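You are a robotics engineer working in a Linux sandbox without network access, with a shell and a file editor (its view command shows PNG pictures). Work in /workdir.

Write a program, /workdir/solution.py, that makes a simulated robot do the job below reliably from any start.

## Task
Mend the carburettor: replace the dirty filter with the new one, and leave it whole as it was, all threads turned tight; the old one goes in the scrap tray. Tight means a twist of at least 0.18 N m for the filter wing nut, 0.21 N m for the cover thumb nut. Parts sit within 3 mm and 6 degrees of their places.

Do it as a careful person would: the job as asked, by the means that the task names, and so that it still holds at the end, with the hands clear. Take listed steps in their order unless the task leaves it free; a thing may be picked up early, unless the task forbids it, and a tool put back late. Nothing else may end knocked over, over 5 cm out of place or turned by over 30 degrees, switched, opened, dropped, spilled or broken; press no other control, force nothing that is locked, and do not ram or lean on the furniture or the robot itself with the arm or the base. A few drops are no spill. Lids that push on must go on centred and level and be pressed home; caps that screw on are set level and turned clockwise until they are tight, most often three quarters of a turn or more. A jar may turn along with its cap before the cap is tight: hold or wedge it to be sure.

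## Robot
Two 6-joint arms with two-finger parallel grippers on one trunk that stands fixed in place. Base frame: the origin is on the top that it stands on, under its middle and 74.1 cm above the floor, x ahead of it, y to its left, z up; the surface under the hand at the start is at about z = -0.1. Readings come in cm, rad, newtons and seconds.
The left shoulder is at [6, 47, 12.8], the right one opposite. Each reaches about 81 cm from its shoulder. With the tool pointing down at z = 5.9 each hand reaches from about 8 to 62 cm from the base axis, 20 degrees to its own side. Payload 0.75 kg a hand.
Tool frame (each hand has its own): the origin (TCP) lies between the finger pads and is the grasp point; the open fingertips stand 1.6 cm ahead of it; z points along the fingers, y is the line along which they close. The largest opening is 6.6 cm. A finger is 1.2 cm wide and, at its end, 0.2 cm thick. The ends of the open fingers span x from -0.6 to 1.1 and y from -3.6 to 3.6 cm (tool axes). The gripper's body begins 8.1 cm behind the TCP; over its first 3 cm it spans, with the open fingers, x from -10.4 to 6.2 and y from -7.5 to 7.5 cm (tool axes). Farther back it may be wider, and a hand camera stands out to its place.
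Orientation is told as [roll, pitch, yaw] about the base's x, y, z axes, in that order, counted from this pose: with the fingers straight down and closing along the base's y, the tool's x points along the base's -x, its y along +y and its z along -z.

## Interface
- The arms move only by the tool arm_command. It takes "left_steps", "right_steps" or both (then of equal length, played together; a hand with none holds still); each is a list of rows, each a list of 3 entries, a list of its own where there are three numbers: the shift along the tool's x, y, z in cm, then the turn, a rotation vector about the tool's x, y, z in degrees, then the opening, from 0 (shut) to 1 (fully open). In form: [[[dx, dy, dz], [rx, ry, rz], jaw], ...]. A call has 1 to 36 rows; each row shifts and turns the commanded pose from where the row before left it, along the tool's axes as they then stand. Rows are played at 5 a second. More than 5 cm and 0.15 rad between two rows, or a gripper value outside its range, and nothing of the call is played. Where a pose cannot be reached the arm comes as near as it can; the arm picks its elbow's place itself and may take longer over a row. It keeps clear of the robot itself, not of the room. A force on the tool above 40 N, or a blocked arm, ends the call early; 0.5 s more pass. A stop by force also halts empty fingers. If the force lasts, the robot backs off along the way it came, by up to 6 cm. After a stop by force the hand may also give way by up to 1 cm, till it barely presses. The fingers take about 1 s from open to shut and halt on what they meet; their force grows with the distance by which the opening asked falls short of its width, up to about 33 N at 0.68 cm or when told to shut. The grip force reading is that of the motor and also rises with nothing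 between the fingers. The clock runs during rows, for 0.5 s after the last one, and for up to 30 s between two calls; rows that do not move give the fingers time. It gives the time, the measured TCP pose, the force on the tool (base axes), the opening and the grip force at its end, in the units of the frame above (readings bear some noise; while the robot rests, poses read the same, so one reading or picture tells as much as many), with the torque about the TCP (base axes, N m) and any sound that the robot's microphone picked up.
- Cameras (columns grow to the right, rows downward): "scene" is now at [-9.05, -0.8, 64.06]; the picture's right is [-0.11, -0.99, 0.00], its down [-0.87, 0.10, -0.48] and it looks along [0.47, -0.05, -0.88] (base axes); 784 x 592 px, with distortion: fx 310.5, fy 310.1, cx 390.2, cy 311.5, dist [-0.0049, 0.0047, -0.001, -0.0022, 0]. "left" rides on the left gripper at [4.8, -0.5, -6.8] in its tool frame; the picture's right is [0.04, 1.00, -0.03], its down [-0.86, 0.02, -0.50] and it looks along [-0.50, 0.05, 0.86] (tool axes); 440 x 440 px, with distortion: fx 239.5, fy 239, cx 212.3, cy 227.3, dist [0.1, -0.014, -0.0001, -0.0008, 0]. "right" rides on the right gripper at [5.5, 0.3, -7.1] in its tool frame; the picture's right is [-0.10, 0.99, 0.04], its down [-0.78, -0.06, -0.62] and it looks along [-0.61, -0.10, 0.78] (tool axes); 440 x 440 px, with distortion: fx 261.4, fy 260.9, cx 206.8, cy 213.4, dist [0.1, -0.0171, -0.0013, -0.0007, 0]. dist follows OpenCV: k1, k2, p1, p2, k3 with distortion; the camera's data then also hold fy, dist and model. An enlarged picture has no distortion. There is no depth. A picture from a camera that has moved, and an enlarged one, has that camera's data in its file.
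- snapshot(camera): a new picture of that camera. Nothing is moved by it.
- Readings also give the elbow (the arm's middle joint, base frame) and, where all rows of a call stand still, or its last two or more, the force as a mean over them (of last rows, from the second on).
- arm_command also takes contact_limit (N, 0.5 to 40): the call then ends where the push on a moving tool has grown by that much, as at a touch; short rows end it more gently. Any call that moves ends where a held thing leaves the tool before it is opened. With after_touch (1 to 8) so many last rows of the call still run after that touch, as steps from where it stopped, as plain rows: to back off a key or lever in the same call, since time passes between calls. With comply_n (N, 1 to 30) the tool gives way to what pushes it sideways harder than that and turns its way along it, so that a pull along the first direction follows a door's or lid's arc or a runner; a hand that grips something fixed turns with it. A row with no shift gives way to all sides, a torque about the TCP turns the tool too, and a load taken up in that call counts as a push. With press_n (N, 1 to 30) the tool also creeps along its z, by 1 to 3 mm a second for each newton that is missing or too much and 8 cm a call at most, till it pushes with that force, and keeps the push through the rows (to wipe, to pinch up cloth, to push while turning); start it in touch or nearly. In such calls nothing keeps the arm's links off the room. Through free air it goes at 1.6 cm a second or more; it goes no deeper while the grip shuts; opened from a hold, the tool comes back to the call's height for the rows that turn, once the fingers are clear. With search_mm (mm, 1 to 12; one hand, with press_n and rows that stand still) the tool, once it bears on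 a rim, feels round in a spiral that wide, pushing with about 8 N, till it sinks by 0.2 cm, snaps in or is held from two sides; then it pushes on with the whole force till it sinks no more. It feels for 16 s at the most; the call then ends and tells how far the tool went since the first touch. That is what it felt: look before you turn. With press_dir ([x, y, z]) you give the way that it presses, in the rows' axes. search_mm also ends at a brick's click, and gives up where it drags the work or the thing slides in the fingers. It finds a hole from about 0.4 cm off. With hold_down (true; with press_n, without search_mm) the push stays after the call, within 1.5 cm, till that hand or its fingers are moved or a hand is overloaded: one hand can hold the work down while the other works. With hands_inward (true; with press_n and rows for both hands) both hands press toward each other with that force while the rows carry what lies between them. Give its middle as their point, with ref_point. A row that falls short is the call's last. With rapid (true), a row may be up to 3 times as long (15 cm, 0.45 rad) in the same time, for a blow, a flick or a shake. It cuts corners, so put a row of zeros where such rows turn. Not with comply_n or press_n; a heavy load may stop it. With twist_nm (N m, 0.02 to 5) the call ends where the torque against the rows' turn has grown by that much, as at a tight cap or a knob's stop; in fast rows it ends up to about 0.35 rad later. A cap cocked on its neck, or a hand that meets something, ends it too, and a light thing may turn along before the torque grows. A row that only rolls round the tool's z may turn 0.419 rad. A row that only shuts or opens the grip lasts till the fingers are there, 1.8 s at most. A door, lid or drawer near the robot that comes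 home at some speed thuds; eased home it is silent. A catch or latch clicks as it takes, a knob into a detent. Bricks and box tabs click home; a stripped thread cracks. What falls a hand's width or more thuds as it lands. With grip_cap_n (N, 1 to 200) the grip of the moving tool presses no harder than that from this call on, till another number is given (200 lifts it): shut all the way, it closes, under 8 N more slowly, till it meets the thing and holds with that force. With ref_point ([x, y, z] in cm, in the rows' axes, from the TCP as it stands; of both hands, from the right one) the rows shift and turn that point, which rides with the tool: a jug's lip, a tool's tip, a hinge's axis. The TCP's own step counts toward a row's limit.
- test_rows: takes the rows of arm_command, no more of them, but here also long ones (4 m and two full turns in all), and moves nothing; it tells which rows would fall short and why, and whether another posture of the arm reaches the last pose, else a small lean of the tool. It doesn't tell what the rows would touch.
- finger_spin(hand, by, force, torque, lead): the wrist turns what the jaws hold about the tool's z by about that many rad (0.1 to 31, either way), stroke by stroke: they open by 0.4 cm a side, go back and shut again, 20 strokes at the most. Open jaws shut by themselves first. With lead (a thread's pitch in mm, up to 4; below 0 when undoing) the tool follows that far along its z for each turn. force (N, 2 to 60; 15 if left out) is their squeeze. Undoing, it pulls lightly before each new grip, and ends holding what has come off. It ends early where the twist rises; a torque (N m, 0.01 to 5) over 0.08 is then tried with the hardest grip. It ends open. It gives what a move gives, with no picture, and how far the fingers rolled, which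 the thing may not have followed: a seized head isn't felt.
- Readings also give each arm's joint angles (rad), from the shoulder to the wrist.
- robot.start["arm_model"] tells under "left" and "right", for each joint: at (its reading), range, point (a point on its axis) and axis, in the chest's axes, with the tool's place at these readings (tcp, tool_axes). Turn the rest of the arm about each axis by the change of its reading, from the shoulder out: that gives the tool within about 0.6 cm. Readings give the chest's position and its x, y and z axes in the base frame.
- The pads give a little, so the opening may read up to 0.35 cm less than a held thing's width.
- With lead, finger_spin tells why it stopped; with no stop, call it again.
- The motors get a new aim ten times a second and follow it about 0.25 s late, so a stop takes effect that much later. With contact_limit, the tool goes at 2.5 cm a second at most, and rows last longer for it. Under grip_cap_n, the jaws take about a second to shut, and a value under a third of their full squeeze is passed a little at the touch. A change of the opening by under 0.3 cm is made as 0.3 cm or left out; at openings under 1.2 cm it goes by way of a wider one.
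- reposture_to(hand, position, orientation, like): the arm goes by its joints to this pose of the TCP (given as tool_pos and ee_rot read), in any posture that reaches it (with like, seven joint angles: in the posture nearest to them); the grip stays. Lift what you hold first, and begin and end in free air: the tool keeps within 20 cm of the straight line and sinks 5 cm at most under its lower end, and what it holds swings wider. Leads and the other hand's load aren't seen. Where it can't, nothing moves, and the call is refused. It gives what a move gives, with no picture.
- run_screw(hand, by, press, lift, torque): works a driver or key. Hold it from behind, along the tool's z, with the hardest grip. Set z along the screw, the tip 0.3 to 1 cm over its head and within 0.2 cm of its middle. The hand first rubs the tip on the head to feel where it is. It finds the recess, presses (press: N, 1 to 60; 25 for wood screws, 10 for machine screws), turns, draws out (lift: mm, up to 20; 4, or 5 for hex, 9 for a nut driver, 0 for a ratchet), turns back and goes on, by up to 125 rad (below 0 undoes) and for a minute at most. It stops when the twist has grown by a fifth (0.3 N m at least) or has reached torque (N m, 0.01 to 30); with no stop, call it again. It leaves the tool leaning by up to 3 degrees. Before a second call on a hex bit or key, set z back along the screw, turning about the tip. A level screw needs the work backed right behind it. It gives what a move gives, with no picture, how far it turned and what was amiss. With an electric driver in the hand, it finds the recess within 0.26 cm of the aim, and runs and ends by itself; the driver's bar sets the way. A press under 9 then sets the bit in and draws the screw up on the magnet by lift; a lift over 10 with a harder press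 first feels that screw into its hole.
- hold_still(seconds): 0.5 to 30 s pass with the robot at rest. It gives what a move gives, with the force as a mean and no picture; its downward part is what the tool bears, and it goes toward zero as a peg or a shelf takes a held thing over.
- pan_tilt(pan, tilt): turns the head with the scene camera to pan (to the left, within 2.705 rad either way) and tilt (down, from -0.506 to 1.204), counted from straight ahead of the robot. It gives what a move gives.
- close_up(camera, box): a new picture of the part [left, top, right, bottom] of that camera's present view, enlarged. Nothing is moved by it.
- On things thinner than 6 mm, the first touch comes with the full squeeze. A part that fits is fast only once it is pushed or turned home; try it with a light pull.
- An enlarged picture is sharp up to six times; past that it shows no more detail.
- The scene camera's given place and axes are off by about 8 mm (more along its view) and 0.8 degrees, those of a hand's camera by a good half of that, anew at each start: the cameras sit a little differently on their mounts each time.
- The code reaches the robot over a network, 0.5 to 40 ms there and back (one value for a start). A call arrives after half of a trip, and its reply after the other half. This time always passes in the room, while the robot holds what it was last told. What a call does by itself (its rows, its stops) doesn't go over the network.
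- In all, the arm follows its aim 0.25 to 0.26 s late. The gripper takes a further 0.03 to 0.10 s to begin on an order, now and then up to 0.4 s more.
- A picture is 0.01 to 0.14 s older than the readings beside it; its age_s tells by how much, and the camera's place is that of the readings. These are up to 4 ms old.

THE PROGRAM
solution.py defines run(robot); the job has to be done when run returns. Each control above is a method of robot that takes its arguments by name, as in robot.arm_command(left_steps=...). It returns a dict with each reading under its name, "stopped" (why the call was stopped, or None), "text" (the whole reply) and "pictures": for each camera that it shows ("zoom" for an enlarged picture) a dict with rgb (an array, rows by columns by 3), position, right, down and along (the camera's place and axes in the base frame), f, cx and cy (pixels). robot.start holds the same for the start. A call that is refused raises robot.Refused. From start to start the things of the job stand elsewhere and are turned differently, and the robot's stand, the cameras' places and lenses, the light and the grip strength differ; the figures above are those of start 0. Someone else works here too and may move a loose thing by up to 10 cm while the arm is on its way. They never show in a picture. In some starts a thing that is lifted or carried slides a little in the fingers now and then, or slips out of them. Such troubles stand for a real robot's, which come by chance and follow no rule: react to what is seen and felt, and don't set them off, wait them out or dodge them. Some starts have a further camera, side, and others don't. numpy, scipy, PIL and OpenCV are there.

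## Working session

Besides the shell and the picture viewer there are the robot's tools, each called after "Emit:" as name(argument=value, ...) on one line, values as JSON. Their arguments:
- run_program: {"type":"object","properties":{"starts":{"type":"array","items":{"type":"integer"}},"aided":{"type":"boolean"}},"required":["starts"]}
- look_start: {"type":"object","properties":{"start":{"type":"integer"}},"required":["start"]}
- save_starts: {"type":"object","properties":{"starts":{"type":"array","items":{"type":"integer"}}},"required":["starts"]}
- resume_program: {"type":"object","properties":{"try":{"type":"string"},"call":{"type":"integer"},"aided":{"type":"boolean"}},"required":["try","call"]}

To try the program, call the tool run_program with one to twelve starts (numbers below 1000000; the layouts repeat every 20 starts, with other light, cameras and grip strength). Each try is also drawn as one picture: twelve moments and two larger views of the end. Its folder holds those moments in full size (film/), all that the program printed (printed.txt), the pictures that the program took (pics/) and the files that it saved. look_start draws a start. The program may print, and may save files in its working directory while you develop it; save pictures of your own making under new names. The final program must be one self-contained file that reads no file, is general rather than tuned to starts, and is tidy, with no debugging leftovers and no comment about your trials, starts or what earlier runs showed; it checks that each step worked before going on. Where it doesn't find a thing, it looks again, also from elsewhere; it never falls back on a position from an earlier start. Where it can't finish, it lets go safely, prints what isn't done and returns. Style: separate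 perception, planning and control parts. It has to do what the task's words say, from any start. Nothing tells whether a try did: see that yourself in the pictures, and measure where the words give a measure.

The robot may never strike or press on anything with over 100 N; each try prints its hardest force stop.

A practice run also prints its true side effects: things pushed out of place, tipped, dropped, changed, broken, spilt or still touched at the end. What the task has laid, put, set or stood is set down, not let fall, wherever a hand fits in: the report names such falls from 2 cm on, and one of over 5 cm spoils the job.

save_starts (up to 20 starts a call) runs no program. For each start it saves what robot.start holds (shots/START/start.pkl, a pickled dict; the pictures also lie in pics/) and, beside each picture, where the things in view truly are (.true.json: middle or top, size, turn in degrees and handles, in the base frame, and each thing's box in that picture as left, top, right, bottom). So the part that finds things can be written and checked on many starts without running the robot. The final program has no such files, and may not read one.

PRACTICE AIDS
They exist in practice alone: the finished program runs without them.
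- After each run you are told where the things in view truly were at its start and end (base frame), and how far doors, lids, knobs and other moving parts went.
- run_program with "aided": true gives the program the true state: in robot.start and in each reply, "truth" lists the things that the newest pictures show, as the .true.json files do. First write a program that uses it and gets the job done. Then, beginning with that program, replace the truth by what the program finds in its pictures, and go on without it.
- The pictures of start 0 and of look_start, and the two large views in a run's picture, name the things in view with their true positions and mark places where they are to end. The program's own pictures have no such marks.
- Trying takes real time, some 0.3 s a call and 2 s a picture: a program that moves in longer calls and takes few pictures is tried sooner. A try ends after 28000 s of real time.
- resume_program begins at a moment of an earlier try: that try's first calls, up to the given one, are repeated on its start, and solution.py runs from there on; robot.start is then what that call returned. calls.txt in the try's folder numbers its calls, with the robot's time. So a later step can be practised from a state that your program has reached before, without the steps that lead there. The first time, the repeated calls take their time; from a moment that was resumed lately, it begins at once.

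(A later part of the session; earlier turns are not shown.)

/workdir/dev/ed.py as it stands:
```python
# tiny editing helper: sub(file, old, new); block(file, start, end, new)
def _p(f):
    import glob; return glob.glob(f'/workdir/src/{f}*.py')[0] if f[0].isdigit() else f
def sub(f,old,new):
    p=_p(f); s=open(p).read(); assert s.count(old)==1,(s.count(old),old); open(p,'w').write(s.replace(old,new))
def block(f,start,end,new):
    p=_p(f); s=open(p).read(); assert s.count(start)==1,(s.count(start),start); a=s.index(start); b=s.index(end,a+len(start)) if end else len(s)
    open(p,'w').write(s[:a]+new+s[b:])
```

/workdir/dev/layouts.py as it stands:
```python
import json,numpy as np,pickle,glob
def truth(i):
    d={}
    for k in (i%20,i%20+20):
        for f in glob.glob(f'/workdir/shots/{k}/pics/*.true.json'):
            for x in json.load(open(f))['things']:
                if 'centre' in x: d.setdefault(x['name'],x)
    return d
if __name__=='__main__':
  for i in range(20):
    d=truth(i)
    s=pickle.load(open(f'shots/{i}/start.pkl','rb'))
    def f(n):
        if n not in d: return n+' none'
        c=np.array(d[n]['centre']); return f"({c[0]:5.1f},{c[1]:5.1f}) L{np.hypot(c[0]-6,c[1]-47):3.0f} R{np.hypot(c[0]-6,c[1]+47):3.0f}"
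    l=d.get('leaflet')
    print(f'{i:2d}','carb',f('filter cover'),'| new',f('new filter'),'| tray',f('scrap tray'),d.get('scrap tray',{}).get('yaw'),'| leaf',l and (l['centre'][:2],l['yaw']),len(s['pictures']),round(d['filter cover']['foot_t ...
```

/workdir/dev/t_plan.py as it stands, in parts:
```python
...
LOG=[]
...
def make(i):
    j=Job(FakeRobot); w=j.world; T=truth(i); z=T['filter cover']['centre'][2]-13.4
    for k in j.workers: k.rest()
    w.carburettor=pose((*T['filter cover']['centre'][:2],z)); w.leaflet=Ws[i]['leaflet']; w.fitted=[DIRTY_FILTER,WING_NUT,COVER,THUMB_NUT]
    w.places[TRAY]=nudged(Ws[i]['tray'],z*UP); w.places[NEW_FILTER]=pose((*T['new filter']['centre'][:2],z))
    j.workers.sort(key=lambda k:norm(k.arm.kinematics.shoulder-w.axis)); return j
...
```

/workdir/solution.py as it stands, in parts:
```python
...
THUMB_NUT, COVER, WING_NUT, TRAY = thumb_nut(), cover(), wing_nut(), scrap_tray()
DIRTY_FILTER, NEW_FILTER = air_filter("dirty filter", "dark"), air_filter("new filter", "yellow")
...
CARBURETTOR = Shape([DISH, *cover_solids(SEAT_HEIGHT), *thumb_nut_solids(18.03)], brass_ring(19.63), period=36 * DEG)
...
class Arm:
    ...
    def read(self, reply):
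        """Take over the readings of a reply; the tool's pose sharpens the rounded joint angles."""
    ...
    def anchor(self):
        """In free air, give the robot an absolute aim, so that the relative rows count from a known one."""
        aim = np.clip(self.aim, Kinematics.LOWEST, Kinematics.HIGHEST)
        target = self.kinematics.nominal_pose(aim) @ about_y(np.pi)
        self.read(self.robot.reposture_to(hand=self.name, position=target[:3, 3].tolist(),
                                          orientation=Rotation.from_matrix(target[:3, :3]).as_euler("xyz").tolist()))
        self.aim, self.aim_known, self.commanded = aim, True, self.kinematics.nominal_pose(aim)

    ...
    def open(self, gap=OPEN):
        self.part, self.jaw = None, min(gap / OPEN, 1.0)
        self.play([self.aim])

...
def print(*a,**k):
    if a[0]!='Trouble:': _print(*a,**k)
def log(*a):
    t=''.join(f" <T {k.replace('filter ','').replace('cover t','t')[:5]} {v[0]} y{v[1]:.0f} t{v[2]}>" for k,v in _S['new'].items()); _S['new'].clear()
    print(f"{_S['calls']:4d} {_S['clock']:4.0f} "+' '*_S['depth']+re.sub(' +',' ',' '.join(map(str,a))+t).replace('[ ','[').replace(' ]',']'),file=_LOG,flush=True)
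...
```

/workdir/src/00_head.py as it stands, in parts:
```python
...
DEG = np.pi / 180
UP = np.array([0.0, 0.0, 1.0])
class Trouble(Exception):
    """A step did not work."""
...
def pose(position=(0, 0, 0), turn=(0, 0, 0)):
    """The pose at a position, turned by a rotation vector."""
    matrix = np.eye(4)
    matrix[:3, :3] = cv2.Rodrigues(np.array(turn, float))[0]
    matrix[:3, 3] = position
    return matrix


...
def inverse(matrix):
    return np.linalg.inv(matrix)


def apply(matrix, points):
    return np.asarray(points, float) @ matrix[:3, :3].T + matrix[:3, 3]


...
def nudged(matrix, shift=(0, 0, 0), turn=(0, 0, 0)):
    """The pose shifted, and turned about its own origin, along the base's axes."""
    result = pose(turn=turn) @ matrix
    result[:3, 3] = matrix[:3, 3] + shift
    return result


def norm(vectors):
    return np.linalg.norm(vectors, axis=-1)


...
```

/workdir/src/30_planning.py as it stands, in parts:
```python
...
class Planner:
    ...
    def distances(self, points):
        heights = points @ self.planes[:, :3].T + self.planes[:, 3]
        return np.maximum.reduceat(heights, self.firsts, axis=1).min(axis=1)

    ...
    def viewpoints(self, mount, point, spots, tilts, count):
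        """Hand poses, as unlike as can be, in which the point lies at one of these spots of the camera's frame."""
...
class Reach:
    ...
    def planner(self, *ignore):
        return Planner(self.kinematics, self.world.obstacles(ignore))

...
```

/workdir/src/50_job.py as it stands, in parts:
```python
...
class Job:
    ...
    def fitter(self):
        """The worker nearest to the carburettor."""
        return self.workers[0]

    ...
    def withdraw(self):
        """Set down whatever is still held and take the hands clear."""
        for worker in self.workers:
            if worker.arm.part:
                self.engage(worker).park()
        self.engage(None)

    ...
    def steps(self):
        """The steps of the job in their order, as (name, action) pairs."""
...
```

Emit:
run_program(starts=[313,314,315,316,317,318,319,320,321,322,323,332], aided=true)

```text
start 313: the program ran to its end; ended at 1255 s after 815 calls; force stops 0; side effects: none; picture: runs/049_start313/film.png
truly, at the start (base frame, cm): new filter middle [26.7, -5.2, 2.7], turned 150.0 degrees; filter cover middle [22.2, 8.0, 13.2], turned -93.0 degrees; cover thumb nut middle [22.2, 8.0, 18.7], turned 76.0 degrees; scrap tray top [12.9, -23.5, 0.2], turned -104.0 degrees; scrap tray middle [12.9, -23.5, 1.4], turned -104.0 degrees; leaflet middle [50.3, 10.4, 13.0], turned -82.0 degrees
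truly, at the end (base frame, cm): filter cover middle [22.2, 8.0, 13.2], turned -83.0 degrees; cover thumb nut middle [22.2, 8.0, 18.6], turned 26.0 degrees; dirty filter middle [11.9, -23.9, 3.1], turned -152.0 degrees; scrap tray middle [12.9, -23.4, 1.4], turned -104.0 degrees
The wing nut is tight: it bore a twist of 0.40 N m.
The thumb nut is tight: it bore a twist of 0.35 N m.
Done.
peak 21 cpu 29 ['590:the cover slipped from the fingers']

start 314: the program ran to its end; ended at 1357 s after 793 calls; force stops 0; side effects: none; picture: runs/049_start314/film.png
truly, at the start (base frame, cm): new filter middle [27.3, 16.9, 2.1], turned -161.0 degrees; filter cover middle [18.8, 12.0, 12.6], turned -88.0 degrees; cover thumb nut middle [18.8, 12.0, 18.1], turned 53.0 degrees; scrap tray top [12.8, -16.4, -0.4], turned -91.0 degrees; leaflet middle [43.9, 24.7, 12.5], turned -96.0 degrees
truly, at the end (base frame, cm): new filter middle [18.8, 12.0, 10.9], turned 100.0 degrees; filter cover middle [18.7, 12.0, 12.6], turned -86.0 degrees; cover thumb nut middle [18.8, 12.0, 18.0], turned 25.0 degrees; dirty filter middle [13.3, -17.3, 2.5], turned -101.0 degrees; scrap tray top [12.8, -16.4, -0.4], turned -91.0 degrees; leaflet middle [43.9, 24.7, 12.5], turned -96.0 degrees
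The wing nut is tight: it bore a twist of 0.37 N m.
The thumb nut is tight: it bore a twist of 0.41 N m.
Done.
peak 23 cpu 79

start 315: the program ran to its end; ended at 1258 s after 783 calls; force stops 0; side effects: none; picture: runs/049_start315/film.png
truly, at the start (base frame, cm): new filter middle [31.8, -5.3, 2.6], turned -74.0 degrees; filter cover middle [31.4, 12.7, 13.1], turned -87.0 degrees; cover thumb nut middle [31.4, 12.7, 18.5], turned -87.0 degrees; scrap tray top [26.9, -16.8, 0.1], turned -101.0 degrees; scrap tray middle [26.9, -16.8, 1.3], turned -101.0 degrees; leaflet middle [54.3, 22.9, 13.0], turned -86.0 degrees
truly, at the end (base frame, cm): new filter middle [31.3, 12.6, 11.4], turned -43.0 degrees; filter cover middle [31.3, 12.6, 13.1], turned -86.0 degrees; cover thumb nut middle [31.4, 12.7, 18.5], turned 132.0 degrees; dirty filter middle [26.9, -17.5, 3.0], turned -85.0 degrees; scrap tray top [27.0, -16.9, 0.1], turned -101.0 degrees; leaflet middle [54.3, 22.9, 13.0], turned -86.0 degrees; scrap tray middle [27.0, -16.9, 1.3], turned -101.0 degrees
The wing nut is tight: it bore a twist of 0.40 N m.
The thumb nut is tight: it bore a twist of 0.41 N m.
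Done.
peak 22 cpu 27

start 316: the program ran to its end; ended at 1290 s after 776 calls; force stops 0; side effects: none; picture: runs/049_start316/film.png
truly, at the start (base frame, cm): new filter middle [19.6, 5.6, 2.2], turned 162.0 degrees; filter cover middle [29.1, 10.8, 12.7], turned -94.0 degrees; cover thumb nut middle [29.1, 10.8, 18.2], turned 130.0 degrees; scrap tray top [18.4, -19.5, -0.3], turned -100.0 degrees; leaflet middle [54.9, -3.1, 12.6], turned -95.0 degrees; scrap tray middle [18.4, -19.5, 0.9], turned -100.0 degrees
truly, at the end (base frame, cm): new filter middle [29.1, 10.8, 11.0], turned -67.0 degrees; filter cover middle [29.1, 10.7, 12.7], turned -95.0 degrees; cover thumb nut middle [29.1, 10.8, 18.1], turned -9.0 degrees; dirty filter middle [18.8, -19.7, 2.6], turned -96.0 degrees; scrap tray top [18.4, -19.6, -0.3], turned -100.0 degrees; scrap tray middle [18.4, -19.6, 0.9], turned -100.0 degrees
The wing nut is tight: it bore a twist of 0.37 N m.
The thumb nut is tight: it bore a twist of 0.42 N m.
Done.
peak 22 cpu 32 ['376:the new filter is not where it was']

start 317: the program ran to its end; ended at 1309 s after 838 calls; force stops 0; side effects: none; picture: runs/049_start317/film.png
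truly, at the start (base frame, cm): new filter middle [35.5, -17.2, 2.8], turned 143.0 degrees; filter cover middle [21.4, 1.9, 13.3], turned -92.0 degrees; cover thumb nut middle [21.4, 1.9, 18.8], turned -29.0 degrees; scrap tray top [13.5, -28.6, 0.3], turned -104.0 degrees; scrap tray middle [13.5, -28.6, 1.5], turned -104.0 degrees
truly, at the end (base frame, cm): filter cover middle [21.3, 1.9, 13.3], turned -92.0 degrees; cover thumb nut middle [21.4, 1.9, 18.7], turned -133.0 degrees; dirty filter middle [13.2, -28.4, 3.2], turned -159.0 degrees; scrap tray middle [13.5, -28.5, 1.5], turned -104.0 degrees
The wing nut is tight: it bore a twist of 0.35 N m.
The thumb nut is tight: it bore a twist of 0.38 N m.
Done.
peak 22 cpu 42

start 318: the program ran to its end; ended at 1259 s after 820 calls; force stops 0; side effects: none; picture: runs/049_start318/film.png
truly, at the start (base frame, cm): new filter middle [36.8, 0.6, 2.2], turned 41.0 degrees; filter cover middle [32.1, 12.5, 12.7], turned -87.0 degrees; cover thumb nut middle [32.1, 12.5, 18.1], turned 69.0 degrees; scrap tray top [27.5, -17.9, -0.3], turned -93.0 degrees; scrap tray middle [27.5, -17.9, 0.9], turned -93.0 degrees; leaflet middle [60.4, 11.3, 12.5], turned -76.0 degrees
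truly, at the end (base frame, cm): new filter middle [32.0, 12.6, 11.0], turned 42.0 degrees; filter cover middle [32.1, 12.4, 12.7], turned -87.0 degrees; cover thumb nut middle [32.1, 12.5, 18.1], turned -21.0 degrees; dirty filter middle [27.3, -19.5, 2.6], turned -85.0 degrees; scrap tray top [27.6, -18.1, -0.3], turned -93.0 degrees; scrap tray middle [27.6, -18.1, 0.9], turned -93.0 degrees
The wing nut is tight: it bore a twist of 0.36 N m.
The thumb nut is tight: it bore a twist of 0.43 N m.
Done.
peak 22 cpu 31 ['382:the new filter is not where it was']

start 319: the program ran to its end; ended at 1202 s after 746 calls; force stops 0; side effects: none; picture: runs/049_start319/film.png
truly, at the start (base frame, cm): new filter middle [19.4, -3.6, 2.2], turned 98.0 degrees; filter cover middle [24.0, 9.4, 12.7], turned -91.0 degrees; cover thumb nut middle [24.0, 9.4, 18.2], turned 120.0 degrees; scrap tray top [16.3, -22.4, -0.3], turned -105.0 degrees; scrap tray middle [16.3, -22.4, 0.9], turned -105.0 degrees; leaflet middle [52.0, 0.4, 12.5], turned -86.0 degrees
truly, at the end (base frame, cm): filter cover middle [24.0, 9.3, 12.7], turned -91.0 degrees; cover thumb nut middle [24.0, 9.4, 18.1], turned 74.0 degrees; dirty filter middle [17.3, -21.8, 2.6], turned -139.0 degrees; scrap tray top [16.3, -22.4, -0.3], turned -105.0 degrees; scrap tray middle [16.3, -22.4, 0.9], turned -105.0 degrees
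The wing nut is tight: it bore a twist of 0.38 N m.
The thumb nut is tight: it bore a twist of 0.41 N m.
Done.
peak 22 cpu 28

start 320: the program ran to its end; ended at 1242 s after 802 calls; force stops 0; side effects: none; picture: runs/049_start320/film.png
truly, at the start (base frame, cm): new filter middle [17.5, 2.0, 2.8], turned 49.0 degrees; filter cover middle [30.7, 7.7, 13.3], turned -93.0 degrees; cover thumb nut middle [30.7, 7.7, 18.8], turned 178.0 degrees; scrap tray top [23.3, -22.6, 0.3], turned -91.0 degrees; leaflet middle [47.5, 7.2, 13.2], turned -96.0 degrees; scrap tray middle [23.3, -22.6, 1.5], turned -91.0 degrees
truly, at the end (base frame, cm): new filter middle [30.7, 7.7, 11.6], turned 107.0 degrees; filter cover middle [30.7, 7.7, 13.3], turned -93.0 degrees; cover thumb nut middle [30.7, 7.7, 18.7], turned 84.0 degrees; dirty filter middle [23.0, -22.3, 3.2], turned -146.0 degrees; scrap tray top [23.4, -22.5, 0.3], turned -91.0 degrees; scrap tray middle [23.4, -22.5, 1.5], turned -91.0 degrees
The wing nut is tight: it bore a twist of 0.35 N m.
The thumb nut is tight: it bore a twist of 0.39 N m.
Done.
peak 21 cpu 27

start 321: the program ran to its end; ended at 1166 s after 756 calls; force stops 0; side effects: none; picture: runs/049_start321/film.png
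truly, at the start (base frame, cm): new filter middle [32.0, -2.8, 2.4], turned 103.0 degrees; filter cover middle [27.9, 12.6, 12.9], turned -83.0 degrees; cover thumb nut middle [27.9, 12.6, 18.5], turned 136.0 degrees; scrap tray top [25.8, -15.4, -0.1], turned -65.0 degrees; leaflet middle [49.1, 25.4, 12.8], turned -79.0 degrees; scrap tray middle [25.8, -15.4, 1.1], turned -65.0 degrees
truly, at the end (base frame, cm): new filter middle [28.0, 12.6, 11.2], turned 148.0 degrees; filter cover middle [28.0, 12.6, 12.9], turned -83.0 degrees; cover thumb nut middle [27.9, 12.6, 18.3], turned 33.0 degrees; dirty filter middle [27.6, -15.5, 2.8], turned -116.0 degrees; scrap tray top [25.9, -15.7, -0.1], turned -65.0 degrees; leaflet middle [49.1, 25.4, 12.8], turned -79.0 degrees; scrap tray middle [25.9, -15.7, 1.1], turned -65.0 degrees
The wing nut is tight: it bore a twist of 0.43 N m.
The thumb nut is tight: it bore a twist of 0.42 N m.
Done.
peak 24 cpu 27

start 322: the program ran to its end; ended at 1116 s after 669 calls; force stops 0; side effects: none; picture: runs/049_start322/film.png
truly, at the start (base frame, cm): new filter middle [29.7, -1.9, 2.3], turned -44.0 degrees; filter cover middle [18.1, 6.9, 12.9], turned -86.0 degrees; cover thumb nut middle [18.1, 6.9, 18.3], turned -86.0 degrees; scrap tray top [21.4, -15.1, -0.2], turned 180.0 degrees; scrap tray middle [21.4, -15.1, 1.0], turned 180.0 degrees; leaflet middle [48.8, 12.1, 12.7], turned -90.0 degrees
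truly, at the end (base frame, cm): filter cover middle [18.1, 6.8, 12.8], turned 16.0 degrees; cover thumb nut middle [18.1, 6.9, 18.2], turned 109.0 degrees; dirty filter middle [21.0, -15.5, 2.7], turned -90.0 degrees
The wing nut is tight: it bore a twist of 0.34 N m.
The thumb nut is tight: it bore a twist of 0.35 N m.
Done.
peak 21 cpu 25

start 323: the program ran to its end; ended at 1227 s after 757 calls; force stops 0; side effects: none; picture: runs/049_start323/film.png
truly, at the start (base frame, cm): new filter middle [20.4, 6.4, 2.2], turned 52.0 degrees; filter cover middle [30.2, 13.1, 12.7], turned -85.0 degrees; cover thumb nut middle [30.2, 13.1, 18.1], turned -85.0 degrees; scrap tray top [32.5, -11.8, -0.3], turned -171.0 degrees; leaflet middle [53.0, 1.7, 12.6], turned -88.0 degrees; scrap tray middle [32.5, -11.8, 0.9], turned -171.0 degrees
truly, at the end (base frame, cm): new filter middle [30.3, 13.1, 11.0], turned 109.0 degrees; filter cover middle [30.3, 13.1, 12.7], turned -88.0 degrees; cover thumb nut middle [30.2, 13.1, 18.1], turned 157.0 degrees; dirty filter middle [31.4, -12.1, 2.6], turned -93.0 degrees; scrap tray top [32.5, -11.9, -0.3], turned -171.0 degrees
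The wing nut is tight: it bore a twist of 0.36 N m.
The thumb nut is tight: it bore a twist of 0.42 N m.
Done.
peak 24 cpu 34 ['392:the wing nut is not where it was']

start 332: the program ran to its end; ended at 1315 s after 814 calls; force stops 0; side effects: none; picture: runs/049_start332/film.png
truly, at the start (base frame, cm): new filter middle [3.0, 13.8, 2.3], turned -144.0 degrees; filter cover middle [11.5, 5.3, 12.8], turned -90.0 degrees; cover thumb nut middle [11.5, 5.3, 18.3], turned 54.0 degrees; scrap tray top [3.7, -25.0, -0.2], turned -90.0 degrees; leaflet middle [37.9, 4.6, 12.6], turned -90.0 degrees; scrap tray middle [3.7, -25.0, 1.0], turned -90.0 degrees
truly, at the end (base frame, cm): new filter middle [11.4, 5.3, 11.1], turned -173.0 degrees; filter cover middle [11.5, 5.3, 12.8], turned -91.0 degrees; cover thumb nut middle [11.5, 5.3, 18.2], turned 10.0 degrees; dirty filter middle [4.1, -24.4, 2.7], turned 2.0 degrees; scrap tray top [3.7, -25.0, -0.2], turned -90.0 degrees
The wing nut is tight: it bore a twist of 0.36 N m.
The thumb nut is tight: it bore a twist of 0.40 N m.
Done.
peak 24 cpu 27
```

```bash
cd /workdir && cp backup/final_048.py solution.py && cat dev/t_plan.py && python - <<'E'
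import re,glob,collections,numpy as np
D=collections.defaultdict(list)
for run in sorted(glob.glob('/workdir/runs/04[5679]_*')):
    L=open(run+'/log.txt').read(); head=L[:L.index('take_off')]
    first=lambda n:re.search(r'#\d+ '+n+r' (0\.\d+)',head)[1]
    for n in 'LEAFLET CARBURETTOR TRAY NEW_FILTER'.split(): D[n].append((float(first(n)),run[-3:]))
    a,b=head.split('calibrate 6'); 
    D['-none fitter'].append((-a.count('CARBURETTOR none'),run[-3:])); D['-none helper'].append((-b.count('CARBURETTOR none'),run[-3:]))
    D['seen fitter'].append((len(re.findall(r'CARBURETTOR 0',a))-1,run[-3:])); D['seen helper'].append((len(re.findall(r'CARBURETTOR 0',b)),run[-3:]))
    for n in 'WING_NUT THUMB_NUT'.split():
        D[n+' stud'].append((min(map(float,re.findall(r'(?:unscrew|tighten|is_seated).*\n(?:.*anchor.*\n)?.*#\d+ '+n+r' (0\.\d+)',L))),run[-3:]))
    D['-feel_in'].append((-L.count('feel_in'),run[-3:]))
for k,v in D.items(): print(k,sorted(v)[:6])
E
```

```text
# kinematic dry run of the whole job on all layouts, with optional disturbances
exec(open('/workdir/dev/off.py').read())
from layouts import truth
Ws=pickle.load(open('/workdir/dev/worlds.pkl','rb'))
class FakeRobot:
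    class Refused(Exception): pass
    start=pickle.load(open('/workdir/shots/0/start.pkl','rb'))
LOG=[]
def play(self,aims,*a,**k):
    if len(aims): self.aim=aims[-1]; self.joints=self.aim.copy()
    return False
Arm.play=play; Arm.sag=staticmethod(lambda q:np.zeros(6)); Arm.SLIDING_LEAD=np.zeros(6); Arm.anchor=lambda s:None; Arm.settle=lambda *a,**k:None
def lower(self,goal,*a):
    self.glide(goal); e=inverse(goal)@self.tool
    if norm(e[:3,3])>.05 or norm(turn_of(e))>.01: LOG.append(f'[lean {norm(turn_of(e))/DEG:.0f} off {norm(e[:3,3]):.1f}]')
    return True
Arm.lower=lower
def op(self,gap=OPEN): self.part=None; self.gap=gap
Arm.open=op
def clasp(self,pick,place,aloft=0):
    a=self.arm; a.glide(pick.tool(place)); a.gap=pick.grip.width; a.part,a.hold=pick.part,inverse(a.tool)@place
    LOG.append(f"{a.name[0]}:{pick.part.name[:3]}{'' if pick.grip.firm else '*'}{pick.tilt/DEG:.0f}")
Worker.clasp=clasp; Worker.check_hold=lambda s:None
Worker.sight_loose=lambda s,p:s.world.places[p]; Worker.sight_fitted=lambda s,p:s.world.seat(p)
def unscrew(s,p):
    for a in s.strokes(p,-1): s.arm.roll(a); LOG.append(f'({a/DEG:.0f})'); return s.lift()
Worker.unscrew=unscrew; Arm.tug=lambda s:False; Worker.tighten=lambda s,p:None; Job.review=lambda s,p:None
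def make(i):
    j=Job(FakeRobot); w=j.world; T=truth(i); z=T['filter cover']['centre'][2]-13.4
    for k in j.workers: k.rest()
    w.carburettor=pose((*T['filter cover']['centre'][:2],z)); w.leaflet=Ws[i]['leaflet']; w.fitted=[DIRTY_FILTER,WING_NUT,COVER,THUMB_NUT]
    w.places[TRAY]=nudged(Ws[i]['tray'],z*UP); w.places[NEW_FILTER]=pose((*T['new filter']['centre'][:2],z))
    j.workers.sort(key=lambda k:norm(k.arm.kinematics.shoulder-w.axis)); return j
if __name__=='__main__':
  for i in range(20):
    j=make(i); LOG.clear(); t=time.process_time()
    try:
        for n,s in j.steps()[4:]: s()
        j.withdraw()
    except Trouble as e: LOG.append(f'FAIL {n}: {e}')
    print(i,*LOG,f'{time.process_time()-t:.0f}s',flush=True)
LEAFLET [(0.75, '215'), (0.87, '216'), (0.9, '155'), (0.9, '201'), (0.9, '203'), (0.9, '204')]
CARBURETTOR [(0.71, '201'), (0.71, '321'), (0.72, '202'), (0.72, '218'), (0.74, '219'), (0.74, '317')]
TRAY [(0.62, '215'), (0.63, '216'), (0.65, '321'), (0.66, '204'), (0.71, '203'), (0.73, '209')]
NEW_FILTER [(0.43, '170'), (0.54, '317'), (0.6, '202'), (0.62, '314'), (0.63, '217'), (0.63, '322')]
-none fitter [(-3, '206'), (-1, '205'), (-1, '209'), (-1, '313'), (-1, '319'), (0, '155')]
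-none helper [(-2, '203'), (-2, '206'), (-1, '155'), (-1, '204'), (-1, '216'), (-1, '219')]
seen fitter [(9, '155'), (9, '201'), (9, '205'), (9, '207'), (9, '208'), (9, '209')]
seen helper [(5, '203'), (6, '155'), (6, '170'), (6, '202'), (6, '204'), (6, '205')]
WING_NUT stud [(0.47, '213'), (0.49, '211'), (0.52, '317'), (0.53, '206'), (0.53, '214'), (0.54, '207')]
THUMB_NUT stud [(0.71, '201'), (0.72, '212'), (0.73, '204'), (0.73, '207'), (0.73, '319'), (0.74, '155')]
-feel_in [(-1, '214'), (0, '155'), (0, '170'), (0, '201'), (0, '202'), (0, '203')]
```

```bash
cd /workdir && sed -i 's/Worker.tighten=lambda s,p:None/Worker.tighten=lambda s,p:0; _p=print; print=lambda *a,**k:None if str(a[0]).startswith("The ") else _p(*a,**k)/' dev/t_plan.py && cat > dev/t_new.py <<'E'
__name__='x'; exec(open('/workdir/dev/t_plan.py').read())
import collections
rng=np.random.default_rng(int(sys.argv[1])); C=collections.Counter(); t0=time.time()
B=[make(i).world for i in range(20)]
if sys.argv[1]=='0':
    print('easel x of carb',np.sort([apply(inverse(w.leaflet),w.axis)[0] for w in B]).round(0))
    print('easel x of filt',np.sort([apply(inverse(w.leaflet),w.places[NEW_FILTER][:3,3])[0] for w in B]).round(0))
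    print('filt-carb',np.sort([norm(w.axis-w.places[NEW_FILTER][:3,3]) for w in B]).round(0))
while time.time()-t0<float(sys.argv[2]):
    j=make(0); w=j.world; z=rng.uniform(-1,0); a,b,c,d=(B[i] for i in rng.integers(20,size=4)); J=lambda s:np.r_[rng.normal(0,s,2),0]
    axis=np.r_[(a.axis+J(1.5))[:2],z]
    leaf=nudged(b.leaflet,axis-b.axis+J(2),rng.normal(0,4*DEG)*UP)
    filt=axis+(c.places[NEW_FILTER][:3,3]-c.axis)*(1,1,0)+J(3); tray=pose(np.r_[(d.places[TRAY][:3,3]+J(3))[:2],z],rng.uniform(0,7)*UP)
    if rng.random()<.15:
        M=np.diag([1.,-1,1,1]); axis=axis*(1,-1,1); filt=filt*(1,-1,1); leaf=M@leaf@M; tray=M@tray@M
    w.carburettor=pose(axis); w.leaflet=leaf; w.places={TRAY:tray,NEW_FILTER:pose(filt)}
    j.workers.sort(key=lambda k:norm(k.arm.kinematics.shoulder-w.axis)); P=j.fitter.reach.planner
    if norm(axis)<12 or P(NEW_FILTER).distances(filt[None]+.5*UP)[0]<3 or P(TRAY).distances(tray[None,:3,3]+.5*UP)[0]<8 or norm(filt-tray[:3,3])<11: continue
    LOG.clear(); t=time.process_time()
    try:
        n='views'; V=[len(k.reach.planner().viewpoints(k.arm.mount,axis+17*UP,k.VIEWS,np.arange(-15,46,15)*DEG,12)) for k in j.workers]
        if min(V)<8: raise Trouble(f'views {V}')
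        for n,s in j.steps()[4:]: s()
        j.withdraw(); C['ok']+=1
    except Trouble as e:
        C['FAIL']+=1
        print('carb',axis[:2],'easel',apply(inverse(leaf),axis)[:2],'filt',filt[:2],apply(inverse(leaf),filt)[0].round(1),'tray',tray[:2,3],n,e,f'{time.process_time()-t:.0f}s',flush=True)
print(C)
E
(OMP_NUM_THREADS=1 python dev/t_new.py 0 480 > /tmp/n0.txt 2>&1 &) ; OMP_NUM_THREADS=1 python dev/t_new.py 1 480 > /tmp/n1.txt 2>&1; sleep 20; cat /tmp/n0.txt /tmp/n1.txt | cut -c1-200
```

```text
Still running in the background as job /tmp/bash_jobs.1000/44d8dfdd4166 (pid 10539).
```

```bash
cd /workdir; cat /tmp/n0.txt /tmp/n1.txt | cut -c1-200; ps aux | grep t_new | grep -v grep | cut -c1-150; cmp solution.py backup/final_048.py && echo same
```

```text
easel x of carb [-21. -21. -19. -19. -18. -18. -18. -17. -17. -17. -16. -16. -15. -15. -14. -14. -14. -13.  -9.  -7.]
easel x of filt [-30. -26. -25. -24. -23. -23. -21. -20. -18. -15. -15. -15. -12. -11. -10.  -8.  -7.  -6.  -5.   9.]
filt-carb [10. 10. 11. 11. 12. 12. 12. 13. 13. 14. 14. 14. 15. 16. 18. 18. 20. 21. 24. 25.]
carb [30.47 15.43] easel [-12.4    9.61] filt [38.22 -2.86] -11.2 tray [ 17.58 -32.67] views views [12, 7] 0s
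carb [32.66 13.07] easel [-20.95  -8.05] filt [22.83  5.46] -29.8 tray [ 20.26 -31.63] views views [12, 7] 0s
carb [21.72 12.87] easel [-17.26   7.6 ] filt [15.44 -2.73] -23.9 tray [ 22.84 -29.4 ] views views [12, 7] 0s
carb [17.77  6.11] easel [ -7.32 -16.5 ] filt [19.46 -7.72] -3.2 tray [ 23.15 -23.38] take off the cover no free spot for the cover 0s
carb [23.15 12.19] easel [-15.68  11.16] filt [14.74  5.8 ] -24.6 tray [ 27.85 -14.7 ] views views [12, 7] 0s
carb [30.41 13.43] easel [ -4.21 -12.65] filt [37.37 -8.88] 7.9 tray [ 22.22 -16.75] views views [12, 6] 0s
carb [21.74 13.44] easel [-18.44   1.6 ] filt [26.26  2.56] -12.3 tray [ 25.15 -17.39] views views [12, 7] 0s
carb [22.81 13.61] easel [-12.71  -6.79] filt [26.72 -0.57] -11.0 tray [ 36.75 -14.34] views views [12, 7] 0s
carb [28.29  9.8 ] easel [ -6.62 -10.31] filt [32.85 -6.06] 0.7 tray [ 26.74 -23.82] views views [12, 6] 0s
carb [35.44 12.42] easel [-21.29   0.82] filt [25.44  9.21] -30.9 tray [ 19.39 -20.16] views views [12, 7] 0s
carb [31.2  16.83] easel [-16.09  -6.69] filt [21.94  2.7 ] -23.8 tray [ 16.51 -17.22] views views [12, 5] 0s
carb [27.77 12.74] easel [ -8.4  -11.37] filt [28.87 -7.42] -6.6 tray [ 21.33 -22.97] views views [12, 7] 0s
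carb [20.04 13.05] easel [-11.74 -11.69] filt [22.89 -1.65] -9.6 tray [ 29.22 -19.57] views views [12, 5] 0s
carb [ 23.3  -11.01] easel [-10.9  -12.45] filt [27.75  5.14] -7.8 tray [19.58 24.96] views views [12, 7] 0s
carb [ 23.19 -13.2 ] easel [-14.73 -13.92] filt [24.41  2.95] -16.4 tray [13.92 28.75] views views [12, 7] 0s
carb [ 31.84 -11.28] easel [-20.58  -5.71] filt [37.52  1.89] -14.8 tray [27.73 12.04] views views [12, 7] 0s
carb [32.06 14.16] easel [-12.01  -8.31] filt [36.43  0.55] -9.9 tray [15.3  -6.69] views views [12, 7] 0s
carb [27.17 11.59] easel [-11.79  -2.  ] filt [28.   -6.97] -10.4 tray [ 14.05 -18.22] views views [12, 7] 0s
carb [28.94 12.26] easel [ -8.41 -11.17] filt [33.57 -5.  ] -1.2 tray [ 25.04 -17.64] views views [12, 6] 0s
carb [33.97 11.73] easel [-8.96 -7.12] filt [32.63 -7.61] -10.2 tray [ 16.55 -15.4 ] views views [12, 7] 0s
carb [17.77  8.41] easel [-14.29  -9.11] filt [24.06 -6.29] -10.3 tray [ 13.74 -19.19] take off the cover no free spot for the cover 0s
carb [ 35.03 -13.45] easel [-15.36  -9.86] filt [45.02 -1.96] -5.8 tray [25.26 19.99] views views [12, 4] 0s
carb [ 31.36 -14.15] easel [-17.18   4.47] filt [ 42.49 -16.14] -5.9 tray [26.5 11.8] views views [12, 5] 0s
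carb [32.32 14.77] easel [-18.36   7.24] filt [33.34  4.07] -17.5 tray [ 26.93 -17.3 ] views views [12, 7] 0s
carb [31.29 15.45] easel [-16.52   9.17] filt [21.9  21.89] -25.6 tray [ 18.82 -18.02] views views [12, 7] 0s
carb [27.42 12.81] easel [ -5.41 -12.96] filt [31.29 -0.17] -0.1 tray [ 15.29 -19.58] views views [12, 6] 0s
carb [28.71 13.84] easel [-14.93   8.13] filt [ 32.59 -12.2 ] -16.8 tray [ 20.27 -34.31] views views [12, 7] 0s
carb [28.68 10.83] easel [ -3.72 -11.61] filt [17.37  5.6 ] -14.1 tray [ 25.34 -20.43] views views [12, 6] 0s
carb [34.63 12.12] easel [-16.64   9.47] filt [23.83 11.79] -27.3 tray [ 22.96 -17.93] views views [12, 7] 0s
carb [31.07 15.68] easel [-14.72  -6.63] filt [34.63 -3.93] -15.9 tray [ 28.88 -19.29] views views [12, 7] 0s
carb [27.63 10.31] easel [-12.69 -12.74] filt [15.01  0.04] -22.8 tray [ 14.73 -17.58] views views [12, 7] 0s
carb [31.89 14.02] easel [-12.26  12.49] filt [17.39  9.7 ] -27.2 tray [  7.24 -20.79] views views [12, 7] 0s
carb [18.95 12.91] easel [-19.68   9.53] filt [29.45 -1.21] -10.7 tray [ 15.37 -12.72] views views [12, 6] 0s
carb [22.49 13.85] easel [-17.93  -8.62] filt [26.54  1.87] -16.2 tray [ 28.63 -10.37] views views [12, 7] 0s
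carb [29.42 11.53] easel [ -6.07 -12.21] filt [29.73 -1.33] -3.9 tray [ 16.52 -20.48] views views [12, 6] 0s
carb [ 23.75 -14.92] easel [-14.89   8.21] filt [42.32  7.59] 2.5 tray [11.94 19.88] views views [12, 7] 0s
carb [21.57 12.32] easel [-10.12  12.72] filt [ 24.7 -12.4] -6.1 tray [ 18.83 -30.71] views views [12, 6] 0s
carb [18.71 11.9 ] easel [-15.12 -18.02] filt [17.42 -1.38] -14.9 tray [ 30.25 -14.86] views views [12, 7] 0s
carb [ 29.91 -12.77] easel [-15.98  11.78] filt [26.56  3.49] -21.0 tray [13.59 17.02] views views [12, 7] 0s
carb [28.75 -9.93] easel [-9.63 -0.26] filt [21.97  0.69] -16.1 tray [23.13 15.61] views views [12, 7] 0s
carb [20.2   7.89] easel [ -5.6  -11.25] filt [10.57  0.81] -13.5 tray [ 11.25 -15.18] views views [12, 7] 0s
carb [28.33 11.56] easel [-11.04 -10.62] filt [12.48 10.46] -26.9 tray [ 25.64 -15.7 ] views views [12, 7] 0s
carb [12.63 -6.32] easel [-15.13   7.71] filt [11.74  4.73] -15.0 tray [13.36 28.57] take off the cover no free spot for the cover 0s
carb [32.89 13.22] easel [-18.68   9.59] filt [ 42.52 -11.83] -10.0 tray [ 17.84 -21.26] views views [12, 7] 0s
carb [28.02 11.8 ] easel [-7.93 -0.74] filt [16.81  6.6 ] -19.2 tray [ 21.92 -15.28] views views [12, 6] 0s
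carb [25.73 12.15] easel [-9.08  1.07] filt [28.36  0.74] -6.3 tray [ 24.52 -16.81] views views [12, 6] 0s
carb [33.   12.81] easel [-14.29  14.84] filt [22.94  4.39] -25.4 tray [ 12.43 -27.19] views views [12, 7] 0s
carb [22.55 11.58] easel [-21.33  -4.19] filt [34.6   6.37] -9.5 tray [ 20.9  -16.14] views views [12, 7] 0s
carb [29.36 14.29] easel [-16.04  13.94] filt [33.15  4.13] -12.7 tray [ 30.43 -10.8 ] views views [12, 7] 0s
carb [ 18.63 -14.13] easel [-17.35  -7.85] filt [15.04  0.41] -24.0 tray [30.15 18.54] views views [12, 6] 0s
carb [30.2  10.67] easel [-10.74   1.58] filt [19.75  5.13] -21.2 tray [ 29.57 -16.96] views views [12, 7] 0s
carb [33.52 13.82] easel [-18.87   3.94] filt [36.5  -3.14] -17.9 tray [ 23.79 -27.32] views views [12, 7] 0s
carb [ 32.6  -11.91] easel [-15.87  -2.58] filt [20.43 -6.38] -28.6 tray [20.2  29.69] views views [12, 7] 0s
carb [11.89 -6.89] easel [-16.1    7.74] filt [10.23  6.02] -18.8 tray [23.17 27.32] take off the cover no free spot for the cover 0s
carb [ 31.69 -13.75] easel [-9.93 -3.1 ] filt [31.46  1.39] -8.8 tray [24.55 16.89] views views [12, 5] 0s
carb [33.28 12.44] easel [-13.89  11.89] filt [34.47 -3.67] -15.9 tray [ 37.63 -17.8 ] views views [12, 7] 0s
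carb [30.57 14.2 ] easel [-18.91  13.25] filt [26.69  3.92] -24.2 tray [ 15.45 -21.48] views views [12, 7] 0s
carb [ 30.6  -11.12] easel [-17.1    0.23] filt [35.57  4.25] -13.3 tray [27.43 13.4 ] views views [12, 7] 0s
carb [ 30.62 -12.68] easel [-15.35 -10.81] filt [20.66 -8.64] -25.1 tray [13.11 21.18] views views [12, 7] 0s
carb [30.74 15.8 ] easel [-14.88   4.5 ] filt [34.04 -1.77] -13.7 tray [ 33.07 -26.44] views views [12, 7] 0s
carb [22.36 12.59] easel [-24.54   7.98] filt [21.27  0.42] -26.5 tray [ 18.04 -15.69] views views [12, 7] 0s
carb [ 33.82 -11.75] easel [-14.91   8.29] filt [39.91  0.42] -10.1 tray [30.48 18.26] views views [12, 7] 0s
carb [ 30.92 -13.96] easel [-19.41 -12.78] filt [35.53 -1.09] -15.8 tray [41.35 12.13] views views [12, 6] 0s
carb [ 19.78 -11.3 ] easel [-14.78  -9.63] filt [26.7  -1.24] -7.9 tray [22.34 14.57] views views [12, 7] 0s
carb [22.66 14.22] easel [-15.63  -4.12] filt [11.46 12.27] -26.9 tray [ 24.39 -14.94] views views [12, 7] 0s
carb [28.81 11.81] easel [ -5.74 -13.63] filt [17.99 10.73] -16.4 tray [ 35.08 -12.64] views views [12, 6] 0s
carb [31.86 14.08] easel [-20.9   -8.87] filt [42.13 -0.69] -10.4 tray [31.82 -4.88] views views [12, 7] 0s
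carb [31.27 15.73] easel [-15.87   6.51] filt [25.01  5.37] -25.0 tray [ 20.01 -19.58] views views [12, 7] 0s
carb [26.91 12.48] easel [-10.29  -3.49] filt [10.15  4.59] -26.8 tray [ 28.59 -18.66] views views [12, 7] 0s
carb [ 28.89 -11.75] easel [-14.22 -10.13] filt [38.82  0.42] -5.4 tray [13.52 10.35] views views [12, 7] 0s
carb [ 30.29 -11.81] easel [-14.62 -12.18] filt [20.75 -1.44] -25.1 tray [25.84 24.45] views views [12, 7] 0s
carb [ 30.12 -11.06] easel [-9.94 13.7 ] filt [ 19.59 -20.93] -21.8 tray [37.05  7.81] views views [12, 6] 0s
carb [18.54  6.57] easel [-14.24  -2.67] filt [19.85 -5.74] -15.6 tray [ 19.1  -19.32] take off the cover no free spot for the cover 0s
carb [22.56 12.76] easel [-12.63 -10.93] filt [15.71  3.29] -20.3 tray [ 25.09 -21.75] views views [12, 7] 0s
carb [26.92 16.5 ] easel [-17.76  11.15] filt [25.9  -7.85] -20.4 tray [ 18.48 -17.96] views views [12, 7] 0s
carb [35.46 13.42] easel [-16.78   4.37] filt [45.35 -4.05] -11.0 tray [ 29.16 -15.26] views views [12, 7] 0s
carb [18.76 14.11] easel [-19.99   0.94] filt [30.41 10.65] -8.9 tray [  7.52 -27.37] views views [12, 6] 0s
carb [ 28.25 -10.86] easel [-12.19   6.09] filt [35.49  6.42] -6.4 tray [19.38 20.52] views views [12, 7] 0s
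carb [30.23 13.38] easel [-21.1   -1.59] filt [40.46 -3.46] -9.4 tray [ 21.79 -19.82] views views [12, 7] 0s
carb [ 32.97 -12.24] easel [-20.73   1.61] filt [42.03 -4.27] -11.0 tray [16.39 17.32] views views [12, 7] 0s
carb [28.83 12.72] easel [-8.01 -8.35] filt [31.47 -7.15] -6.3 tray [ 28.01 -19.28] views views [12, 7] 0s
carb [29.04 13.84] easel [-17.6    0.28] filt [30.82 -6.68] -16.8 tray [ 13.12 -12.19] views views [12, 7] 0s
carb [34.31 12.68] easel [-12.3   -8.68] filt [35.06  1.88] -11.6 tray [ 22.18 -18.07] views views [12, 7] 0s
carb [20.46 12.16] easel [-16.24   4.71] filt [34.24  7.1 ] -4.2 tray [ 30.53 -16.27] views views [12, 7] 0s
carb [20.9  12.49] easel [-14.49  10.61] filt [22.22  1.7 ] -17.8 tray [ 23.84 -21.06] views views [12, 7] 0s
carb [30.79 15.02] easel [-16.   -17.86] filt [34.94 -9.11] -9.5 tray [ 25.62 -19.73] views views [12, 7] 0s
carb [18.73 14.79] easel [-16.5    9.92] filt [21.2 -6. ] -14.2 tray [  8.01 -27.27] views views [12, 6] 0s
carb [ 32.76 -13.38] easel [-17.02   9.16] filt [44.72  6.69] -1.8 tray [33.06  8.06] views views [12, 5] 0s
carb [ 22.42 -13.87] easel [-12.26   8.03] filt [39.68  6.59] 5.9 tray [23.61 16.65] views views [12, 6] 0s
carb [ 26.43 -13.65] easel [-14.94   4.63] filt [15.22 -8.85] -27.0 tray [19.18 21.02] views views [12, 7] 0s
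carb [29.53 13.14] easel [-8.61 -1.59] filt [24.12 -0.82] -12.3 tray [ 15.83 -18.8 ] views views [12, 6] 0s
carb [29.45 14.06] easel [-18.99  12.39] filt [17.34  9.24] -31.6 tray [ 22.07 -12.58] views views [12, 7] 0s
carb [ 28.95 -10.94] easel [-20.87 -10.96] filt [41.23  6.69] -10.7 tray [14.97 17.06] views views [12, 7] 0s
carb [21.94 12.  ] easel [-15.21  -9.32] filt [23.11 -6.29] -18.6 tray [ 16.64 -16.09] views views [12, 7] 0s
carb [23.41 11.84] easel [ -9.46 -17.96] filt [27.91  1.44] -2.5 tray [ 31.74 -12.98] views views [12, 5] 0s
carb [23.2  16.31] easel [-17.54   9.97] filt [18.56  2.74] -25.0 tray [ 25.7  -24.88] views views [12, 6] 0s
carb [ 33.06 -12.95] easel [-22.57   0.92] filt [34.22 -0.86] -23.1 tray [26.77 20.82] views views [12, 6] 0s
carb [ 30.57 -11.98] easel [-15.16 -11.91] filt [33.1   4.48] -12.4 tray [26.62 19.76] views views [12, 7] 0s
carb [29.83 13.2 ] easel [-9.39 10.36] filt [21.8   2.56] -17.1 tray [  2.77 -22.89] views views [12, 7] 0s
carb [21.21 13.07] easel [-17.87   9.89] filt [24.61 -2.92] -15.8 tray [ 27.72 -14.61] views views [12, 7] 0s
carb [29.35 12.63] easel [-8.61 -8.82] filt [26.28  2.63] -10.4 tray [ 18.2  -23.11] views views [12, 6] 0s
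carb [ 28.33 -12.71] easel [-18.48 -13.73] filt [34.35  1.7 ] -14.3 tray [28.16 23.45] views views [12, 7] 0s
carb [30.54 12.9 ] easel [ -5.09 -10.13] filt [34.44 -2.05] 0.5 tray [ 32.51 -18.34] views views [12, 6] 0s
carb [19.65 13.09] easel [-17.72   2.89] filt [25.23 -1.48] -13.9 tray [ 16.38 -26.76] views views [12, 6] 0s
carb [ 29.61 -12.09] easel [-18.57  -0.82] filt [ 13.39 -17.25] -34.4 tray [32.44 20.88] views views [12, 7] 0s
carb [10.77  5.57] easel [-14.72   5.19] filt [ 8.1  -9.18] -22.1 tray [ 16.06 -24.69] take off the cover no free spot for the cover 0s
carb [ 28.15 -13.59] easel [-18.31   0.08] filt [15.11 -4.84] -30.7 tray [ 9.48 20.91] views views [12, 7] 0s
carb [ 28.05 -12.9 ] easel [-18.73  -3.89] filt [21.53 -2.35] -25.1 tray [11.86 29.46] views views [12, 7] 0s
carb [ 32.67 -12.77] easel [-20.81  10.77] filt [30.33  3.12] -22.1 tray [35.25 15.31] views views [12, 7] 0s
carb [ 31.64 -10.92] easel [-20.85   9.92] filt [49.65 10.63] -1.9 tray [37.24 13.16] views views [12, 7] 0s
carb [ 19.88 -13.93] easel [-18.69 -16.27] filt [26.07  5.46] -12.5 tray [15.4  18.46] views views [12, 6] 0s
carb [18.58 10.93] easel [-9.44 -8.7 ] filt [16.01 -3.1 ] -10.4 tray [ 20.19 -18.98] views views [12, 6] 0s
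carb [29.03 10.76] easel [-8.11  0.33] filt [16.59  3.16] -20.0 tray [ 14.58 -17.03] views views [12, 6] 0s
carb [ 28.64 -13.98] easel [-15.41 -14.87] filt [36.18 -6.49] -9.1 tray [24.13 21.59] views views [12, 7] 0s
same
```

```bash
cd /workdir && pkill -f t_new.py; sleep 1; python - <<'E'
exec(open('dev/ed.py').read())
f='dev/t_new.py'
sub(f,"import collections\n","import collections,signal\ndef alarm(*a): raise Trouble('TIMEOUT')\nsignal.signal(signal.SIGALRM,alarm); CASES=[]\n")
sub(f,"if sys.argv[1]=='0':","if sys.argv[1]=='-1':")
sub(f,"        if min(V)<8: raise Trouble(f'views {V}')\n","        C['views',min(*V,8)]+=1; signal.alarm(40)\n")
sub(f,"        C['FAIL']+=1\n","        C['FAIL']+=1; CASES.append((axis,leaf,tray,filt)); pickle.dump(CASES,open(f'/tmp/cases{sys.argv[1]}.pkl','wb'))\n")
sub(f,"n,e,f'{time","*LOG[-3:],n,e,f'{time")
sub(f,"print(C)","    signal.alarm(0)\nprint(dict(C))")
E
(OMP_NUM_THREADS=1 timeout 500 python dev/t_new.py 0 420 > /tmp/n0.txt 2>&1 &) ; OMP_NUM_THREADS=1 timeout 500 python dev/t_new.py 1 420 > /tmp/n1.txt 2>&1; sleep 20; cat /tmp/n0.txt /tmp/n1.txt | cut -c1-220 | head -30
```

```text
carb [17.77  6.11] easel [ -7.32 -16.5 ] filt [19.46 -7.72] -3.2 tray [ 23.15 -23.38] l:thu0 (-320) l:cov0 take off the cover no free spot for the cover 0s
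carb [17.77  8.41] easel [-14.29  -9.11] filt [24.06 -6.29] -10.3 tray [ 13.74 -19.19] l:thu0 (-320) l:cov0 take off the cover no free spot for the cover 0s
carb [12.63 -6.32] easel [-15.13   7.71] filt [11.74  4.73] -15.0 tray [13.36 28.57] r:thu0 (-320) r:cov0 take off the cover no free spot for the cover 0s
carb [11.89 -6.89] easel [-16.1    7.74] filt [10.23  6.02] -18.8 tray [23.17 27.32] r:thu0 (-320) r:cov0 take off the cover no free spot for the cover 0s
carb [18.54  6.57] easel [-14.24  -2.67] filt [19.85 -5.74] -15.6 tray [ 19.1  -19.32] l:thu0 (-320) l:cov0 take off the cover no free spot for the cover 0s
{('views', 8): 240, 'ok': 321, ('views', 7): 62, 'FAIL': 5, ('views', 6): 18, ('views', 5): 5, ('views', 4): 1}
carb [21.94 12.  ] easel [-15.21  -9.32] filt [23.11 -6.29] -18.6 tray [ 16.64 -16.09] l:thu0 (-320) l:cov0 take off the cover no free spot for the cover 0s
carb [10.77  5.57] easel [-14.72   5.19] filt [ 8.1  -9.18] -22.1 tray [ 16.06 -24.69] l:thu0 (-320) l:cov0 take off the cover no free spot for the cover 0s
carb [18.58 10.93] easel [-9.44 -8.7 ] filt [16.01 -3.1 ] -10.4 tray [ 20.19 -18.98] l:thu0 (-320) l:cov0 take off the cover no free spot for the cover 0s
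carb [32.82  0.79] easel [-19.03 -10.98] filt [39.84 18.69] -12.6 tray [19.11 19.18] l:new10 l:win0 l:cov20 fit the thumb nut TIMEOUT 40s
carb [18.45 10.12] easel [-15.54 -13.28] filt [30.08  8.79] -4.6 tray [ 16.98 -13.19] l:thu0 (-320) l:cov0 take off the cover no free spot for the cover 0s
carb [11.09  5.65] easel [-18.91  -2.99] filt [ 1.73 -8.95] -30.0 tray [ 17.42 -27.45] l:thu0 (-320) l:cov0 take off the cover no free spot for the cover 0s
carb [ 17.29 -11.29] easel [-17.39   8.58] filt [17.39  7.71] -18.7 tray [17.68 29.29] r:thu0 (-320) r:cov0 take off the cover no free spot for the cover 0s
carb [21.51 14.65] easel [-5.05 -8.72] filt [ 5.94 10.18] -20.4 tray [ 21.44 -11.25] l:thu0 (-320) l:cov0 take off the cover no free spot for the cover 0s
carb [ 20.86 -11.15] easel [-17.87   1.72] filt [ 14.27 -21.68] -22.8 tray [16.35  9.63] r:thu0 (-320) r:cov0 take off the cover no free spot for the cover 0s
carb [15.02  6.77] easel [-11.83  -8.23] filt [ 8.66 -2.6 ] -18.5 tray [ 23.88 -16.83] l:thu0 (-320) l:cov0 take off the cover no free spot for the cover 0s
{('views', 7): 66, 'ok': 281, ('views', 8): 200, 'FAIL': 10, ('views', 5): 4, ('views', 6): 20, ('views', 4): 1}
```

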